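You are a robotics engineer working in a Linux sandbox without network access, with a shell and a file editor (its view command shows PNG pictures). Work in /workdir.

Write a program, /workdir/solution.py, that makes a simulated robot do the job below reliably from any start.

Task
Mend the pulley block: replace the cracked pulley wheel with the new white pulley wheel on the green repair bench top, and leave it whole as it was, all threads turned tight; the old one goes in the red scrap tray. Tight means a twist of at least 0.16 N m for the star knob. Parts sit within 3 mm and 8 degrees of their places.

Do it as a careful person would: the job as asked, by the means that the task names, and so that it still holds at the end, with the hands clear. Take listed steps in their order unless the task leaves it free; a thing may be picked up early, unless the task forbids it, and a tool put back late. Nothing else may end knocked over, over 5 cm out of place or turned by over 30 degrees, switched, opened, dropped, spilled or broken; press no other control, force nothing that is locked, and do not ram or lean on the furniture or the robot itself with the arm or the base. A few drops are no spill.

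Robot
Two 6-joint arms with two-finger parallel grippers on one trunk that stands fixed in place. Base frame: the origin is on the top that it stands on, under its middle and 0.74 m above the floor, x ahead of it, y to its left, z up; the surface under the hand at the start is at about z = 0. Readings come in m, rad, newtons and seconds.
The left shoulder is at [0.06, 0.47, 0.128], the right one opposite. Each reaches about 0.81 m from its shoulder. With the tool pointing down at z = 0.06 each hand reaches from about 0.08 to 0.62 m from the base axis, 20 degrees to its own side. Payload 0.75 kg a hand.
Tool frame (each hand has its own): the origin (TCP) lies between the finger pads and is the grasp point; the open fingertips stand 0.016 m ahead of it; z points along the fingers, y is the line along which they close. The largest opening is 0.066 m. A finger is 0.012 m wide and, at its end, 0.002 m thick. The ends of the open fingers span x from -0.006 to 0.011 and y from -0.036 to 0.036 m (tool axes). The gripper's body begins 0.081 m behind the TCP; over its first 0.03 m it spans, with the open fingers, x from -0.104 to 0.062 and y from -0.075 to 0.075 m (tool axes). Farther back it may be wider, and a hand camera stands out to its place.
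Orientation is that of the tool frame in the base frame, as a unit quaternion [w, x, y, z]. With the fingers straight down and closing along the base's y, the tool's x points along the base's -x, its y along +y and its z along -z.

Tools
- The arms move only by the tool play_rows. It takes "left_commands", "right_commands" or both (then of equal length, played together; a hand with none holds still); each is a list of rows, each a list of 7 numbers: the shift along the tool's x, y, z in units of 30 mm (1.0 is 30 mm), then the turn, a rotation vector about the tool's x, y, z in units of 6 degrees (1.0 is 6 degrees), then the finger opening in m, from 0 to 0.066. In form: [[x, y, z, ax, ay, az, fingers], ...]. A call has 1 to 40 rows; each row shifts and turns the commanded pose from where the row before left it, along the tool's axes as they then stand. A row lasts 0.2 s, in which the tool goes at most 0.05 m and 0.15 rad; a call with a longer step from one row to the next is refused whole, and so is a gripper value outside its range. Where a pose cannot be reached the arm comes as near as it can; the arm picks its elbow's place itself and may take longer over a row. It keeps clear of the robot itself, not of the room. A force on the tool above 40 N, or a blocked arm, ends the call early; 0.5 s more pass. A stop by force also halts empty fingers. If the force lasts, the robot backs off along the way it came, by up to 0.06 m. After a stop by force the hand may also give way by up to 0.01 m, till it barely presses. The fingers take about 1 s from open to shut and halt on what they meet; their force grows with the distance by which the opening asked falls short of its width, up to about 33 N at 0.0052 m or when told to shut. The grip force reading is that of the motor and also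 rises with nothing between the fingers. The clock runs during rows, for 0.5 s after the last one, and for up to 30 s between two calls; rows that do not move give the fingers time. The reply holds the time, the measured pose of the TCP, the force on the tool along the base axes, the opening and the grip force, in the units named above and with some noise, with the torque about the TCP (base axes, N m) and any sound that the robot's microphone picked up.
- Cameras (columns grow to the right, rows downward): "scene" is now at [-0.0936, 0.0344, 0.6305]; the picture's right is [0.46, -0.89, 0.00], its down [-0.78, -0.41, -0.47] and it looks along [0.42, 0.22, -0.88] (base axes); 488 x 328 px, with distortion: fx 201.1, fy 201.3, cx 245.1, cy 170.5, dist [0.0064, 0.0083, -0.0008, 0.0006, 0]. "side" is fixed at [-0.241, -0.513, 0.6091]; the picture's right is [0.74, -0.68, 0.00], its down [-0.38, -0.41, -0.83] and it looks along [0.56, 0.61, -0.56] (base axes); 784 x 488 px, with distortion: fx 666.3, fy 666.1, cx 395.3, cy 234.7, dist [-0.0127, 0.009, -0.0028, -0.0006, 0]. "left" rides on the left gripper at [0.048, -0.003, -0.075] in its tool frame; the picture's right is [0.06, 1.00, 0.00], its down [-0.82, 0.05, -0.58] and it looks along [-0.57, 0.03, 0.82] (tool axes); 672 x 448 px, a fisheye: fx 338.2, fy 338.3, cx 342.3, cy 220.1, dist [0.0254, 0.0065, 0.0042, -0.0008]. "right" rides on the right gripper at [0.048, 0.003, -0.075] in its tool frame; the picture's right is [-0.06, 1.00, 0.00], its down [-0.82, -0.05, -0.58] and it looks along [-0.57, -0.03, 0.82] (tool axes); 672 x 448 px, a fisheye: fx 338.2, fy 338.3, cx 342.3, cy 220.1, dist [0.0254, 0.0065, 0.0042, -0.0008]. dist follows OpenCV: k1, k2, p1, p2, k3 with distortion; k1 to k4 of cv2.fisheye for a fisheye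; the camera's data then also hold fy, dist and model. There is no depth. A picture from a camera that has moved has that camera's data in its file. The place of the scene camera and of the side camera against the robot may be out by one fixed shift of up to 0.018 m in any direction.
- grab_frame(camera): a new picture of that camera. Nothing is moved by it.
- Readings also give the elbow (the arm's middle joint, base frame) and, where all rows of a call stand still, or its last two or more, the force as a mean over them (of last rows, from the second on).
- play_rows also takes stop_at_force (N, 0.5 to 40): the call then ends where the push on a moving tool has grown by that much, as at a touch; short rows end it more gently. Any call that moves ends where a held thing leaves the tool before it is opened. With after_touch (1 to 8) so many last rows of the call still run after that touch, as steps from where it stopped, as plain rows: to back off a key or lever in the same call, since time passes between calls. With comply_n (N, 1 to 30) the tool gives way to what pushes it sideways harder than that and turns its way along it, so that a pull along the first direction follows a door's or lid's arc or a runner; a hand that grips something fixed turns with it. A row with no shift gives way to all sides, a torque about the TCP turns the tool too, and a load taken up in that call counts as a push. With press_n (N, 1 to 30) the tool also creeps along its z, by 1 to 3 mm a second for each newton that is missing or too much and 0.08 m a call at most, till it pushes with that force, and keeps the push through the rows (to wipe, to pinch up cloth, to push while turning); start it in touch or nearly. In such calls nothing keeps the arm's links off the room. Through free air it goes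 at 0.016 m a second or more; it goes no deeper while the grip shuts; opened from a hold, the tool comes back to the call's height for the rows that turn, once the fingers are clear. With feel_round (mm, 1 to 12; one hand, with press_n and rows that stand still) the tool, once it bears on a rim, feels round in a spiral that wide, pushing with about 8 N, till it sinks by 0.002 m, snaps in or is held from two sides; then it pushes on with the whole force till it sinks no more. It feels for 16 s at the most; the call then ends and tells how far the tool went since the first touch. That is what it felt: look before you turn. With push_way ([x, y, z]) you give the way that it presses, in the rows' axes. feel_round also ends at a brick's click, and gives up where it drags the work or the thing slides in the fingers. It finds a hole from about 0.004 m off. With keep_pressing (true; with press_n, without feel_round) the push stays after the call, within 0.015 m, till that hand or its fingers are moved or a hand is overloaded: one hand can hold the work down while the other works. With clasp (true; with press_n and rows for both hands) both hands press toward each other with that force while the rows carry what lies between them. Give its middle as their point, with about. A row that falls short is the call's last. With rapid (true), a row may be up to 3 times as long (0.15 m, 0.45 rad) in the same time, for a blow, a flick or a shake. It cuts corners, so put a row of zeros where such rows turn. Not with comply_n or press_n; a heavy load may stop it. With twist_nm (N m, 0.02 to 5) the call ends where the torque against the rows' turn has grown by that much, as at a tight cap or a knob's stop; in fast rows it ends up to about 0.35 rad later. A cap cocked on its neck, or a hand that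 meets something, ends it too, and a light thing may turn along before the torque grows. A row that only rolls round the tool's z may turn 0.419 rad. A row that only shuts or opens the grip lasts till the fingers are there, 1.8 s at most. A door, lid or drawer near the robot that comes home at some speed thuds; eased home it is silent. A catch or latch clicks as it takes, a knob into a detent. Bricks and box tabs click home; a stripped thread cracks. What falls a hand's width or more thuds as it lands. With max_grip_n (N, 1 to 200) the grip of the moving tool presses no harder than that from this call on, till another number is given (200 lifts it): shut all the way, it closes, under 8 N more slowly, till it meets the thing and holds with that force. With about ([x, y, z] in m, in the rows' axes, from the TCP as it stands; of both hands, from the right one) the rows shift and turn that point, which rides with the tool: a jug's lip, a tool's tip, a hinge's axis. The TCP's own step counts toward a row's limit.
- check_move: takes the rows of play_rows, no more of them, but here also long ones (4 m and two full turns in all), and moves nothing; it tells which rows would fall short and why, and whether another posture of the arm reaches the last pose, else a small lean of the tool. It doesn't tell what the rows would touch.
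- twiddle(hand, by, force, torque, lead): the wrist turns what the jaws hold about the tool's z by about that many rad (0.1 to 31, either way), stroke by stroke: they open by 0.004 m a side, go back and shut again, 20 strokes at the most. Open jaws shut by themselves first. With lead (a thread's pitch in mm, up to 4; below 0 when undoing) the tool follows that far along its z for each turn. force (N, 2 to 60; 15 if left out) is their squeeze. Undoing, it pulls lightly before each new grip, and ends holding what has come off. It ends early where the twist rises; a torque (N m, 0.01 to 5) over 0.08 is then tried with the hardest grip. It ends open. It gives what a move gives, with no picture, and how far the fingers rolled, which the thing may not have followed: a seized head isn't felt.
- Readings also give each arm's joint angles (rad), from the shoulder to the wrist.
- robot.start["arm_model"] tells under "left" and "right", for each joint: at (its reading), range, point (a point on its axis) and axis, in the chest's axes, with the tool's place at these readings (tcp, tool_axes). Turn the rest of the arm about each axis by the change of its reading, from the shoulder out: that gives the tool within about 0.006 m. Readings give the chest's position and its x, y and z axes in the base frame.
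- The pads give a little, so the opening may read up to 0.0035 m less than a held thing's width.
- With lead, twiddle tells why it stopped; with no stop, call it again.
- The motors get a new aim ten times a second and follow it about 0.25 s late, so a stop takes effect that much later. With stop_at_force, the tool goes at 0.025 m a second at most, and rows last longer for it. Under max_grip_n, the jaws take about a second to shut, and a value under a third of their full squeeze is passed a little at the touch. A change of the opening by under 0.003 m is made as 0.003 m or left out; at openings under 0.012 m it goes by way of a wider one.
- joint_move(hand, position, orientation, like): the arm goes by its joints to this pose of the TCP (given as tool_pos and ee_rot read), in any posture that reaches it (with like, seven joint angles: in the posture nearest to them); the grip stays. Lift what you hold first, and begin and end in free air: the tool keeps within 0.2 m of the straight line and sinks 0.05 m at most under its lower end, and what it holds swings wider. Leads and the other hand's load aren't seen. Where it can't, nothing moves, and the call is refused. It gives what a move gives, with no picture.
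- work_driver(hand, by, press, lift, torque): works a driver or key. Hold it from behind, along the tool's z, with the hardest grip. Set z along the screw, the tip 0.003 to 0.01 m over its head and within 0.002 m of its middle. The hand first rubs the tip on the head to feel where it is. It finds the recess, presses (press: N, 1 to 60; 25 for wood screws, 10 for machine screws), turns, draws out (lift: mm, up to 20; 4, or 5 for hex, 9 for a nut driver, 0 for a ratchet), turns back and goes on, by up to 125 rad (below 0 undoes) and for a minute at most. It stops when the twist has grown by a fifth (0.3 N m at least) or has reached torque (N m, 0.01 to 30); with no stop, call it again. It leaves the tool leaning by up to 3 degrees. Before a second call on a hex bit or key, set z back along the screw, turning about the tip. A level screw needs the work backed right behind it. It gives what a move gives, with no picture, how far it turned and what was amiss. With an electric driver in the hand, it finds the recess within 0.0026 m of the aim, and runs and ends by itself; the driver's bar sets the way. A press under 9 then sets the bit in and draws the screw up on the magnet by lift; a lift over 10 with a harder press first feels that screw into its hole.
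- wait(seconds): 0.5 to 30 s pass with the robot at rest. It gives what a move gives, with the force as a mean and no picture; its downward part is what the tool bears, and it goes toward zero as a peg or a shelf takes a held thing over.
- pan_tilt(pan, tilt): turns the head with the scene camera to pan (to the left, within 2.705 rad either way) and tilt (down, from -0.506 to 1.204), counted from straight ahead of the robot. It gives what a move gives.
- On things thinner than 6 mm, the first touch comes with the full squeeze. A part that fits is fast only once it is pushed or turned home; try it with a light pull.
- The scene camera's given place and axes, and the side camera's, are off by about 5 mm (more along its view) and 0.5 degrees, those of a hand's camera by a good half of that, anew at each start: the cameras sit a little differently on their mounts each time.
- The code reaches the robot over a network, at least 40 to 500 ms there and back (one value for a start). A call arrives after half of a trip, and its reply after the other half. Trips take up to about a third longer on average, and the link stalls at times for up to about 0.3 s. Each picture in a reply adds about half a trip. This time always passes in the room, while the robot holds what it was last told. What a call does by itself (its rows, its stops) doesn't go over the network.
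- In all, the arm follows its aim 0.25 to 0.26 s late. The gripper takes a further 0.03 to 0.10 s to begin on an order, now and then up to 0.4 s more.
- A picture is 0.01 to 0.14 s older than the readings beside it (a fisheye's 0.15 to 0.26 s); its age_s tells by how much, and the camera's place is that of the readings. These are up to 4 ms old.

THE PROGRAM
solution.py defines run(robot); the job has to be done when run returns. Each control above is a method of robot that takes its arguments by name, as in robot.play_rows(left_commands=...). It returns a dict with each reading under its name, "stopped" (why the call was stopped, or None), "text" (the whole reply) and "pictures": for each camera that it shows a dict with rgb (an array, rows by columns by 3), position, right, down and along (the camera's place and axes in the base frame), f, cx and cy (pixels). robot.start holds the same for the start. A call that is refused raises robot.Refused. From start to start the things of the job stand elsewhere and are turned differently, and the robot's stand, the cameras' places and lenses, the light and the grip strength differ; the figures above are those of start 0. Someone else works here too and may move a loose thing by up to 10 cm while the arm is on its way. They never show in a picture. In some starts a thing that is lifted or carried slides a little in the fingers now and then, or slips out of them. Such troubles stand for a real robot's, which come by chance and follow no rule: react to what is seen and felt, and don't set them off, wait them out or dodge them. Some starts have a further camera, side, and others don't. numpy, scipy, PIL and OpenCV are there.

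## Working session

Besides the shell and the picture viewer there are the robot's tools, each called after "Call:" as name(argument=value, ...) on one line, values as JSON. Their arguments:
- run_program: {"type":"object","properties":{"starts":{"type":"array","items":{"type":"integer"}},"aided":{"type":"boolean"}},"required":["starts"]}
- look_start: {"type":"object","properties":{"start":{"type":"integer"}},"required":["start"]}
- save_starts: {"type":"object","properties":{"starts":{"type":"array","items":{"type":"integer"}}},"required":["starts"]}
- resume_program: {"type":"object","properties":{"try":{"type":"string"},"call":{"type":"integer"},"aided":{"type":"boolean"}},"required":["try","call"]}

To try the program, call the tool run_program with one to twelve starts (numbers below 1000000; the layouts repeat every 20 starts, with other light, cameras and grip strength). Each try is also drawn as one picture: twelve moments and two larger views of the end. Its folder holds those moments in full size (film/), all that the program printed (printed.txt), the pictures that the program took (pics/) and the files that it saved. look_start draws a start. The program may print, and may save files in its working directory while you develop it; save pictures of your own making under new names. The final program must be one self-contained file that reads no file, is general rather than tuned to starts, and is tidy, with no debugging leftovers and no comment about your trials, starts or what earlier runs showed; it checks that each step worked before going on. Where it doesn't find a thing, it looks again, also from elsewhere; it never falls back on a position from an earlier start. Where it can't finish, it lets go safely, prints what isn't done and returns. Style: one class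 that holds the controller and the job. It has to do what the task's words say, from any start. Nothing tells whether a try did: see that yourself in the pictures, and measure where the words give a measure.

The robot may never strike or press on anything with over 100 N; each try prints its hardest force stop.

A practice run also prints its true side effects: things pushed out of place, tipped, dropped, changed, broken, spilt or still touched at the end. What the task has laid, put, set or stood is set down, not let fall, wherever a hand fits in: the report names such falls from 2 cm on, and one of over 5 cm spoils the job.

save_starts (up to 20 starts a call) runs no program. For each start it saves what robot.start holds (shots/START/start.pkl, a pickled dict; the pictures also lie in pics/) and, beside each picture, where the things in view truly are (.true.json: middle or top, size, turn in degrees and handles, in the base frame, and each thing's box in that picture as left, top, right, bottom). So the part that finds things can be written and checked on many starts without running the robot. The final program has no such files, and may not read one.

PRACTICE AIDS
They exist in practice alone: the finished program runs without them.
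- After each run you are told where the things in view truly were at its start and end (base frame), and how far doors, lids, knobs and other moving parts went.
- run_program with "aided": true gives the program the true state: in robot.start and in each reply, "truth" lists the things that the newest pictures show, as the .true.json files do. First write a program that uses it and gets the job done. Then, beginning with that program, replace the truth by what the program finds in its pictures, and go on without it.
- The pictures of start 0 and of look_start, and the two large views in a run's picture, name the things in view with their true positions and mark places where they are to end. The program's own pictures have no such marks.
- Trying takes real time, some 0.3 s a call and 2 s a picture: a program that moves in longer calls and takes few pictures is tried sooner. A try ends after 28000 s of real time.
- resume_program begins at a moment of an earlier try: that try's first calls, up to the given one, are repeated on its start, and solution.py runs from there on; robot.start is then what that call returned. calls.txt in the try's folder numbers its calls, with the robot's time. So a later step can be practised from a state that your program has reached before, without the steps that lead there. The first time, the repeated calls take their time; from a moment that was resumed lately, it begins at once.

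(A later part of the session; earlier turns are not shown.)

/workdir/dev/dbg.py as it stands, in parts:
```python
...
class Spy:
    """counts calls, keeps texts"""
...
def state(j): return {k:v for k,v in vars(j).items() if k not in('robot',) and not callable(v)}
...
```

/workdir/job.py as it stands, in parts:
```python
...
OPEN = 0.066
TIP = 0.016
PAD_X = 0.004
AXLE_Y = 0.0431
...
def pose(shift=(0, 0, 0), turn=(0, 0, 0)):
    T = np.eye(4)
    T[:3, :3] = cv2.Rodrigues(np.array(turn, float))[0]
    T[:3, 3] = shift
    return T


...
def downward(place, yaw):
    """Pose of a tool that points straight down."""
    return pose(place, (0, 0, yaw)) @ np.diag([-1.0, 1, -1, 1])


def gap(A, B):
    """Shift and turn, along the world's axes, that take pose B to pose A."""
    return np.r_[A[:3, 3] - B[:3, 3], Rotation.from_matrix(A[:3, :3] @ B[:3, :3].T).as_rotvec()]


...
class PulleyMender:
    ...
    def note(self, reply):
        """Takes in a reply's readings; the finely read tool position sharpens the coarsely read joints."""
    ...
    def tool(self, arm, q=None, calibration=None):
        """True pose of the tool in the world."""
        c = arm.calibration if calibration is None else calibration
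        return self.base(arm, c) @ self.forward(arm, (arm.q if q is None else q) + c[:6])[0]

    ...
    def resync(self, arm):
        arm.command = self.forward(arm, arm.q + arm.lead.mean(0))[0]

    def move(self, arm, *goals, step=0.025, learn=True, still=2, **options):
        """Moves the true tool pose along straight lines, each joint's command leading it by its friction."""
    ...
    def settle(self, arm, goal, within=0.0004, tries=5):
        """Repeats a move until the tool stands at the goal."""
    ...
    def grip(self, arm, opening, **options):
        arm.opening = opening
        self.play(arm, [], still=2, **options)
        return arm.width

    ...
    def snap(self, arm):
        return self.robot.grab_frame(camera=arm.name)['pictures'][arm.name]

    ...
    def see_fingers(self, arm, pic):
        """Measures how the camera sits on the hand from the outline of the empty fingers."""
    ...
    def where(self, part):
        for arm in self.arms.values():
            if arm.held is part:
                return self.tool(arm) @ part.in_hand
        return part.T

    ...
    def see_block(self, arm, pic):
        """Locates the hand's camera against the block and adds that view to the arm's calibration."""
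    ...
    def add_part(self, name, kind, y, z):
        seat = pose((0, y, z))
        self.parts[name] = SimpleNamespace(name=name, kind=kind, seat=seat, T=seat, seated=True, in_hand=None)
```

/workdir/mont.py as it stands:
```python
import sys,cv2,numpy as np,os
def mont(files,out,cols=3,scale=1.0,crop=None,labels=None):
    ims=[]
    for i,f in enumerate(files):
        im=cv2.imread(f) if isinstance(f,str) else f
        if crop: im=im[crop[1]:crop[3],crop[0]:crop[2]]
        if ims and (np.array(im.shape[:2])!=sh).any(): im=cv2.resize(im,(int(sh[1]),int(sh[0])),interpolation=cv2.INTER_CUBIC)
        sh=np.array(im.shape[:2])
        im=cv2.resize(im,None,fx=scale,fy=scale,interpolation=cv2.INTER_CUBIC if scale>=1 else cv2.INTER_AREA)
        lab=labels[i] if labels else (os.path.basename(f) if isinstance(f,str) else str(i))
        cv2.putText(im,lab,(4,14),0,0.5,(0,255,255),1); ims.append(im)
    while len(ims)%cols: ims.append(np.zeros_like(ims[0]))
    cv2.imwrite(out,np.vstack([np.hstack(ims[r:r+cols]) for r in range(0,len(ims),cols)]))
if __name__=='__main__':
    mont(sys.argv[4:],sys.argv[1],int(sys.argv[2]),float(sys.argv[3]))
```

View /workdir/runs/004_start0/pics/040_left.png

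```text
The path /workdir/runs/004_start0/pics/040_left.png does not exist. Please provide a valid path.
```

```bash
cd /workdir
cat > dev/exp1.py <<'E'
from dbg import *
import time
class X(PulleyMender):
    def look(j,a,tag,block=True):
        pic=j.snap(a);before=j.tool(a);ok=j.see_block(a,pic) if block else None
        print('look',j.robot.n,tag,ok,'change',gap(j.tool(a),before)*1e3,(len(j.last_fit[2]),j.last_fit[1].tried,round(float(np.median(abs(j.last_fit[2]))),2)) if block else '')
        pickle.dump(dict(pic=pic,state=state(j),tag=tag,arm=a.name,truth=j.robot.truth),open(f'look{j.robot.n:03d}.pkl','wb'))
        return pic
    def tr(j,n): print('   truth',[(t['name'][:5],t['centre'],t['yaw'],t['tilt']) for t in j.robot.truth if any(m in t['name'] for m in n.split()) and 'centre' in t])
    def ck(j,tag):
        pickle.dump(state(j),open(f'state{j.robot.n:03d}.pkl','wb'));print('CHECKPOINT',j.robot.n,tag,'clock',j.reply['clock'],'wall',round(time.time()-j.t0))
    def show(j,a,tag=''): print('  ',tag,'tcp',j.tool(a)[:3,3]*1e3,'w',a.width,'g',j.reply[a.name+'_gripper_force'],'F',j.reply[a.name+'_force'],'T',j.reply[a.name+'_ft_torque'],'q6',round(a.q[5],3),'t',j.reply['clock'],round(time.time()-j.t0))
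    def roll(j,a,ang):
        n=int(np.ceil(abs(ang)/.41));a.command=a.command@pose(turn=(0,0,ang));return [[0,0,0,0,0,np.degrees(ang/n)/6,a.opening]]*n
    def rows(j,a,rows,**o): return j.note(j.robot.play_rows(**{a.name+'_commands':rows},**o))
    def home(j,a): j.move(a,downward((*j.tool(a)[:2,3],max(.15,j.tool(a)[2,3])),-a.side*np.pi/2),downward((-.03,.30*a.side,.2),-a.side*np.pi/2))
    def cal(j,a):
        s=a.side;Y=-s*np.pi/2
        for p,y in(((0,.09*s,.17),Y),((-.09,.03*s,.15),0),((0,.16*s,.09),Y),((.04,.09*s,.15),Y-.6*s),((0,.043*s,.14),Y)):
            if p[2]<.1: j.move(a,downward((p[0],p[1],.15),y))
            j.move(a,downward(p,y));pic=j.look(a,'cal')
            if p[2]<.1: j.move(a,downward((p[0],p[1],.15),y))
    def at(j,a,p,z,off=PAD_X): return downward((p[0],p[1],z),-a.side*np.pi/2)@pose((-off,0,0))
    def unscrew(j,a,k,own=7):
        P=j.parts[k];a.opening=.05;G=j.at(a,P.T[:2,3],.095,0)
        j.move(a,pose((0,0,.04))@G);j.settle(a,pose((0,0,.04))@G);j.move(a,G,step=.01);j.show(a,'at knob')
        S=5*np.pi/3;sg=-a.side  # tool roll -> q6 change
        first=round((-a.side*S/2-a.q[5])*sg/(np.pi/3))*np.pi/3
        j.rows(a,j.roll(a,first));j.show(a,'wound')
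        for i in range(own):
            a.opening=.03;rows=[[0]*6+[a.opening]]+j.roll(a,-S)+[[0]*6+[a.opening]]
            j.rows(a,rows,max_grip_n=15);j.show(a,'stroke')
            a.opening=.05;rows=[[0]*6+[a.opening]];a.command=a.command@pose((0,0,-.00125));rows+=[[0,0,-.00125/.03,0,0,0,a.opening]]+j.roll(a,S)
            j.rows(a,rows)
        j.look(a,'turned',False);j.tr('knob axle')
        for i in range(3):
            j.note(j.robot.twiddle(hand=a.name,by=-9,force=15,lead=-1.5));j.show(a,'twiddle');print([l for l in j.reply['text'].split('\n') if not l.startswith(('left_','right_','chest','head','clock','truth'))])
            j.look(a,'twiddled',False);j.tr('knob axle')
            if a.width<.04: break
        j.resync(a);a.opening=0.0
        j.hold(a,P,pose((0,0,.0115))@P.T)
    def hold(j,a,P,T=None): a.held=P;P.seated=False;P.in_hand=inv(j.tool(a))@(P.T if T is None else T)
    def lift(j,a,z):
        T=j.tool(a);T[2,3]=z;j.move(a,T,step=.008,learn=False);j.show(a,'lifted')
    def park(j,a,xy,z0=0):
        P=a.held;h=P.in_hand[2,3];off=P.in_hand[0,3];z=j.tool(a)[2,3]
        j.move(a,j.at(a,xy,z,off));j.move(a,j.at(a,xy,z0+h+.02,off));j.look(a,'over bench '+P.name,False);j.show(a,'h=%.4f'%h)
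        for d in(.004,.001,-.002,-.004): j.move(a,j.at(a,xy,z0+h+d,off),step=.005,learn=False);j.show(a,f'down {d}')
        P.T=j.where(P);P.T=pose((*P.T[:2,3],z0));a.held=None;j.resync(a);j.grip(a,min(OPEN,a.width+.016))
        j.move(a,j.at(a,xy,z0+.075,off),step=.015);j.look(a,'parked '+P.name,False);j.tr(dict(knob='knob',washer='washer',cover='cover',spacer='spacer',cracked='cracked')[P.kind]);j.move(a,j.at(a,xy,.15,off))
    def take(j,a,k,w,dz):
        P=j.parts[k];z=P.T[2,3]+TIP+dz;a.opening=w;G=j.at(a,P.T[:2,3],z)
        H=j.at(a,P.T[:2,3],.125);j.move(a,pose((0,0,.025))@H,H);j.settle(a,H);j.look(a,'over '+k)
        j.move(a,pose((0,0,.004))@G,step=.01);print('   err',j.settle(a,G,.0006,3)*1e3);j.show(a,'at')
        j.grip(a,0.0,max_grip_n=12);j.show(a,'gripped');j.hold(a,P);j.look(a,'gripped '+k,False)
        j.lift(a,.11);j.look(a,'lifted '+k);j.tr('axle washer cover cracked spacer');j.lift(a,.14)
def setup(robot):
    robot=Spy(robot);j=X(robot);j.t0=time.time()
    yb=[t for t in robot.start['truth'] if t['name']=='axle plate'][0]['centre'][1]
    for a in j.arms.values(): a.base=pose((-.25,-yb,0)); j.see_fingers(a,robot.start['pictures'][a.name])
    for s,n in((-1,'A'),(1,'B')):
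        j.add_part('wheel'+n,'cracked' if s<0 else 'wheel',s*AXLE_Y,.028);j.add_part('spacer'+n,'spacer',s*AXLE_Y,.046);j.add_part('washer'+n,'washer',s*AXLE_Y,.062);j.add_part('knob'+n,'knob',s*AXLE_Y,.071)
    j.add_part('cover','cover',0,.054)
    return j
def resume(robot,path,cls=X):
    n=int(path[-7:-4]);robot=Spy(robot,n);j=cls.__new__(cls);vars(j).update(pickle.load(open('/workdir/runs/'+path,'rb')));j.robot=robot;j.t0=time.time();return j
E
cat > solution.py <<'E'
import sys; sys.path[:0]=['/workdir','/workdir/dev']
from exp1 import *
def run(robot):
    j=setup(robot);L,R=j.arms['left'],j.arms['right']
    j.home(R);j.cal(L);j.ck('cal')
    j.unscrew(L,'knobB');j.ck('off');j.lift(L,.125);j.look(L,'lifted knob');j.tr('knob axle');j.lift(L,.15)
    j.park(L,(-.10,.12));j.ck('parked')
    j.move(L,j.at(L,(0,.1),.14));j.look(L,'axle');j.move(L,j.at(L,(0,.16),.15),j.at(L,(0,.16),.08));j.look(L,'axle');j.move(L,j.at(L,(0,.16),.15))
    j.take(L,'washerB',.04,.0015);j.park(L,(-.10,.05));j.ck('washer')
E
```

```text
(no output)
```

Call:
run_program(starts=[0], aided=true)

```text
start 0: the program ran to its end; ended at 240 s after 83 calls; force stops 0; side effects: none; picture: runs/005_start0/film.png
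truly, at the start (base frame, m): white pulley wheel middle [0.25, 0.101, 0.037], turned -90.0 degrees; white pulley wheel middle [0.175, 0.279, 0.009], turned 71.0 degrees; cover plate middle [0.25, 0.058, 0.058], turned -90.0 degrees; thick washer middle [0.25, 0.101, 0.066], turned -90.0 degrees; thick washer middle [0.25, 0.015, 0.066], turned -90.0 degrees; star knob middle [0.25, 0.101, 0.084], turned -90.0 degrees; star knob middle [0.25, 0.015, 0.084], turned -90.0 degrees; cracked pulley wheel middle [0.25, 0.015, 0.037], turned -90.0 degrees; red scrap tray top [0.174, -0.145, 0.004], turned -79.0 degrees; axle plate middle [0.25, 0.058, 0.047], turned -90.0 degrees; pulley leaflet middle [0.513, -0.055, 0.133], turned -86.0 degrees; red scrap tray middle [0.174, -0.145, 0.016], turned -79.0 degrees; tap body middle [0.318, -0.312, 0.032], turned -90.0 degrees; valve stem middle [0.23, -0.287, 0.041], turned -90.0 degrees; valve stem middle [0.23, -0.332, 0.041], turned -90.0 degrees; black gasket middle [0.23, -0.374, 0.039], turned -90.0 degrees
truly, at the end (base frame, m): brass spacer middle [0.25, 0.101, 0.05], turned -90.0 degrees; white pulley wheel middle [0.25, 0.101, 0.037], turned -90.0 degrees; white pulley wheel middle [0.175, 0.279, 0.009], turned 71.0 degrees; cover plate middle [0.25, 0.058, 0.058], turned -90.0 degrees; thick washer middle [0.151, 0.106, 0.004], turned -90.0 degrees; thick washer middle [0.25, 0.015, 0.066], turned -90.0 degrees; star knob middle [0.125, 0.21, 0.016], turned 18.0 degrees; star knob middle [0.25, 0.015, 0.084], turned -90.0 degrees; cracked pulley wheel middle [0.25, 0.015, 0.037], turned -90.0 degrees; red scrap tray top [0.174, -0.145, 0.004], turned -79.0 degrees; axle plate middle [0.25, 0.058, 0.047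], turned -90.0 degrees; valve stem middle [0.23, -0.287, 0.041], turned -90.0 degrees; valve stem middle [0.23, -0.332, 0.041], turned -90.0 degrees; tap body middle [0.318, -0.312, 0.032], turned -90.0 degrees; black gasket middle [0.23, -0.374, 0.039], turned -90.0 degrees; red scrap tray middle [0.174, -0.145, 0.016], turned -79.0 degrees
0.001 tcp [-99.92 119.97  18.54] w 0.0 g 26.1 F [0.0, -1.0, 1.1] T [0.15, 0.08, 0.01] q6 -0.272 t 194.6 260
   down -0.002 tcp [-100.    120.34   16.22] w 0.0 g 25.7 F [-0.8, 1.8, 15.5] T [0.17, 0.05, -0.03] q6 -0.272 t 195.8 261
   down -0.004 tcp [-99.98 120.26  16.28] w 0.0 g 25.5 F [-1.6, 4.3, 20.3] T [0.21, 0.08, 0.02] q6 -0.272 t 197.0 261
look 53 parked knobB None change [0. 0. 0. 0. 0. 0.] 
   truth [('star ', [0.125, 0.21, 0.016], 18.0, 60), ('star ', [0.25, 0.015, 0.084], -90.0, 0)]
CHECKPOINT 54 parked clock 203.2 wall 267
look 56 axle True change [ 0.01 -0.02  0.08  0.34  0.05 -0.16] (294, 316, 0.28)
look 58 axle True change [ 0.18  0.03  0.13  0.52 -0.26 -0.18] (347, 426, 0.26)
look 66 over washerB True change [ 0.01 -0.09 -0.08 -0.1   0.24 -0.14] (389, 396, 0.17)
   err [ 0.36 -0.22 -1.59  0.93 -3.64 -0.22]
   at tcp [-0.36 39.32 81.09] w 0.04 g 0.1 F [0.2, -0.7, 2.4] T [0.12, 0.08, -0.01] q6 -0.447 t 218.9 283
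   gripped tcp [ 0.11 39.82 80.49] w 0.0252 g 9.8 F [0.5, 0.1, 5.6] T [0.05, 0.06, 0.02] q6 -0.447 t 220.9 285
look 69 gripped washerB None change [0. 0. 0. 0. 0. 0.] 
   lifted tcp [  0.02  39.74 108.76] w 0.0252 g 9.4 F [-0.4, 0.0, -2.8] T [-0.14, -0.06, 0.03] q6 -0.45 t 222.8 289
look 71 lifted washerB True change [-0.   -0.08 -0.07  0.07  0.07 -0.18] (272, 278, 0.19)
   truth [('cover', [0.25, 0.058, 0.058], -90.0, 0), ('thick', [0.25, 0.101, 0.094], -90.0, 0), ('thick', [0.25, 0.015, 0.066], -90.0, 0), ('crack', [0.25, 0.015, 0.037], -90.0, 0), ('axle ', [0.25, 0.058, 0.047], -90.0, 0)]
   lifted tcp [  0.12  39.52 139.05] w 0.0252 g 9.6 F [0.6, -0.3, -3.8] T [-0.12, -0.06, -0.04] q6 -0.445 t 224.9 292
look 75 over bench washerB None change [0. 0. 0. 0. 0. 0.] 
   h=0.0185 tcp [-98.68  45.74  39.71] w 0.0252 g 9.9 F [0.8, -1.1, 1.6] T [0.15, 0.07, 0.0] q6 -0.211 t 228.7 297
   down 0.004 tcp [-99.96  45.    23.23] w 0.0252 g 9.8 F [0.7, -0.7, 2.1] T [0.13, 0.0, -0.03] q6 -0.211 t 230.7 299
   down 0.001 tcp [-98.56  45.53  19.08] w 0.0252 g 9.7 F [0.0, -1.5, 2.2] T [0.11, 0.05, 0.01] q6 -0.215 t 231.8 300
   down -0.002 tcp [-98.65  45.16  18.25] w 0.0252 g 9.8 F [1.4, -0.9, 9.3] T [0.19, 0.09, 0.06] q6 -0.211 t 233.1 301
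   down -0.004 tcp [-98.61  44.65  18.03] w 0.0252 g 9.5 F [0.3, 0.8, 11.8] T [0.23, 0.07, 0.04] q6 -0.211 t 234.3 303
look 82 parked washerB None change [0. 0. 0. 0. 0. 0.] 
   truth [('thick', [0.151, 0.106, 0.004], -90.0, 0), ('thick', [0.25, 0.015, 0.066], -90.0, 0)]
CHECKPOINT 83 washer clock 239.7 wall 307
```

```bash
cd /workdir; head -32 runs/005_start0/printed.txt | cut -c1-220; cat > dev/lk.py <<'E'
from dbg import *
from mont import mont
import glob
run=sys.argv[1];cols=int(sys.argv[2]);z=float(sys.argv[3]);box=eval(sys.argv[4]);ims=[];labs=[]
for n in sys.argv[5:]:
    d=pickle.load(open(glob.glob(f'/workdir/runs/{run}/look{int(n):03d}.pkl')[0],'rb'));ims.append(d['pic']['rgb'][:,:,::-1].copy());labs.append(n+' '+d['tag'])
mont(ims,'/workdir/view/a.png',cols,z,box,labs)
E
ls runs/005_start0/look*; cd dev; python3 lk.py 005_start0 3 1.8 "(170,0,530,290)" 32 34 39 53 56 58 69 71 82
```

```text
look 3 cal True change [ -3.56  -2.23   1.18 -37.56   7.99 -14.8 ] (412, 441, 0.23)
look 5 cal True change [ 2.82 -2.06  1.22  4.24  4.17 -2.59] (321, 330, 0.18)
look 8 cal True change [ 0.07  0.2   0.26  1.33 -1.09 -0.26] (424, 452, 0.22)
look 11 cal True change [ 0.08  0.47 -0.21 -0.07  0.43 -0.53] (461, 506, 0.25)
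look 13 cal True change [ 0.   -0.07 -0.22  0.19  0.32  0.23] (334, 340, 0.19)
CHECKPOINT 13 cal clock 27.0 wall 36
   at knob tcp [-0.04 41.58 95.84] w 0.05 g 0.1 F [0.1, -1.0, 2.4] T [0.11, 0.07, 0.04] q6 -0.445 t 35.3 43
   wound tcp [-0.2  42.31 94.68] w 0.05 g 0.0 F [0.4, 0.9, 0.6] T [-0.06, -0.13, -0.05] q6 -2.534 t 37.0 45
   stroke tcp [ 0.35 42.18 95.61] w 0.0347 g 12.0 F [-1.5, 2.6, 2.8] T [-0.21, 0.12, -0.01] q6 2.684 t 41.5 54
   stroke tcp [ 0.12 42.51 95.74] w 0.0347 g 12.5 F [0.5, -1.1, 3.2] T [-0.12, 0.21, -0.01] q6 2.691 t 50.8 69
   stroke tcp [ 0.42 43.72 96.21] w 0.0347 g 16.0 F [-1.1, 2.5, 4.8] T [0.09, 0.15, -0.06] q6 2.686 t 59.5 82
   stroke tcp [ 0.58 43.45 97.1 ] w 0.0349 g 12.0 F [1.0, -0.2, 3.2] T [-0.01, 0.17, -0.03] q6 2.691 t 68.7 98
   stroke tcp [ 0.36 43.7  97.96] w 0.0349 g 12.8 F [-1.1, 3.2, 2.2] T [-0.1, 0.16, -0.05] q6 2.686 t 77.0 111
   stroke tcp [ 0.4  43.58 98.62] w 0.0349 g 12.4 F [-0.3, 1.0, 0.9] T [-0.1, 0.24, -0.03] q6 2.688 t 85.3 125
   stroke tcp [ 0.32 43.91 99.93] w 0.0349 g 12.7 F [-1.3, 2.5, 1.1] T [-0.23, 0.18, -0.07] q6 2.686 t 93.5 138
look 36 turned None change [0. 0. 0. 0. 0. 0.] 
   truth [('star ', [0.25, 0.1, 0.093], -152.0, 0), ('star ', [0.25, 0.014, 0.084], -90.0, 0), ('axle ', [0.25, 0.057, 0.047], -90.0, 0)]
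   twiddle tcp [  0.4   43.32 101.7 ] w 0.0538 g 0.2 F [-0.1, 1.8, -0.3] T [-0.14, -0.05, -0.04] q6 0.166 t 138.7 202
['fingers rolled: -9.006', 'strokes: 4']
look 38 twiddled None change [0. 0. 0. 0. 0. 0.] 
   truth [('star ', [0.25, 0.101, 0.093], 5.0, 0), ('star ', [0.25, 0.015, 0.084], -90.0, 0), ('axle ', [0.25, 0.058, 0.047], -90.0, 0)]
   twiddle tcp [ -0.12  42.63 100.14] w 0.0 g 25.9 F [0.9, -0.9, 1.1] T [0.09, 0.04, 0.0] q6 0.991 t 181.6 247
['fingers rolled: -5.585', 'strokes: 3', 'stopped: the grip shut on nothing']
look 40 twiddled None change [0. 0. 0. 0. 0. 0.] 
   truth [('star ', [0.126, 0.208, 0.016], 19.0, 60), ('star ', [0.25, 0.015, 0.084], -90.0, 0), ('axle ', [0.25, 0.058, 0.047], -90.0, 0)]
CHECKPOINT 40 off clock 181.6 wall 248
   lifted tcp [ -0.34  43.49 121.2 ] w 0.0 g 25.7 F [-0.4, -0.2, -3.9] T [-0.1, -0.06, 0.0] q6 0.991 t 183.6 249
look 42 lifted knob True change [ 0.16 -0.15 -0.23  2.09  0.81 -1.06] (410, 416, 0.22)
   truth [('star ', [0.126, 0.208, 0.016], 19.0, 60), ('star ', [0.25, 0.015, 0.084], -90.0, 0), ('axle ', [0.25, 0.058, 0.047], -90.0, 0)]
   lifted tcp [ -0.89  44.56 146.  ] w 0.0 g 26.2 F [0.5, -0.2, -2.6] T [-0.1, -0.07, 0.03] q6 0.99 t 185.6 252
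look 46 over bench knobB None change [0. 0. 0. 0. 0. 0.] 
   h=0.0176 tcp [-99.13 119.41  38.14] w 0.0 g 25.9 F [-0.9, -1.3, 2.8] T [0.17, 0.04, -0.01] q6 -0.272 t 191.4 258
runs/005_start0/look003.pkl
runs/005_start0/look005.pkl
runs/005_start0/look008.pkl
runs/005_start0/look011.pkl
runs/005_start0/look013.pkl
runs/005_start0/look036.pkl
runs/005_start0/look038.pkl
runs/005_start0/look040.pkl
runs/005_start0/look042.pkl
runs/005_start0/look046.pkl
runs/005_start0/look053.pkl
runs/005_start0/look056.pkl
runs/005_start0/look058.pkl
runs/005_start0/look066.pkl
runs/005_start0/look069.pkl
runs/005_start0/look071.pkl
runs/005_start0/look075.pkl
runs/005_start0/look082.pklTraceback (most recent call last):
  File "/workdir/dev/lk.py", line 6, in <module>
    d=pickle.load(open(glob.glob(f'/workdir/runs/{run}/look{int(n):03d}.pkl')[0],'rb'));ims.append(d['pic']['rgb'][:,:,::-1].copy());labs.append(n+' '+d['tag'])
                       ~~~~~~~~~~~~~~~~~~~~~~~~~~~~~~~~~~~~~~~~~~~~~~~~~~~~~~^^^
IndexError: list index out of range
```

```bash
cd /workdir; ls; wc -l job.py dev/*.py; ls runs
```

```text
__pycache__
dev
job.py
mont.py
pics
runs
shots
solution.py
start0
view
  536 job.py
   26 dev/ba.py
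   27 dev/dbg.py
   66 dev/exp1.py
   22 dev/kin.py
    7 dev/lk.py
  141 dev/vis.py
  825 total
002_start0
003_start0
003_start4
003_start8
004_start0
005_start0
```

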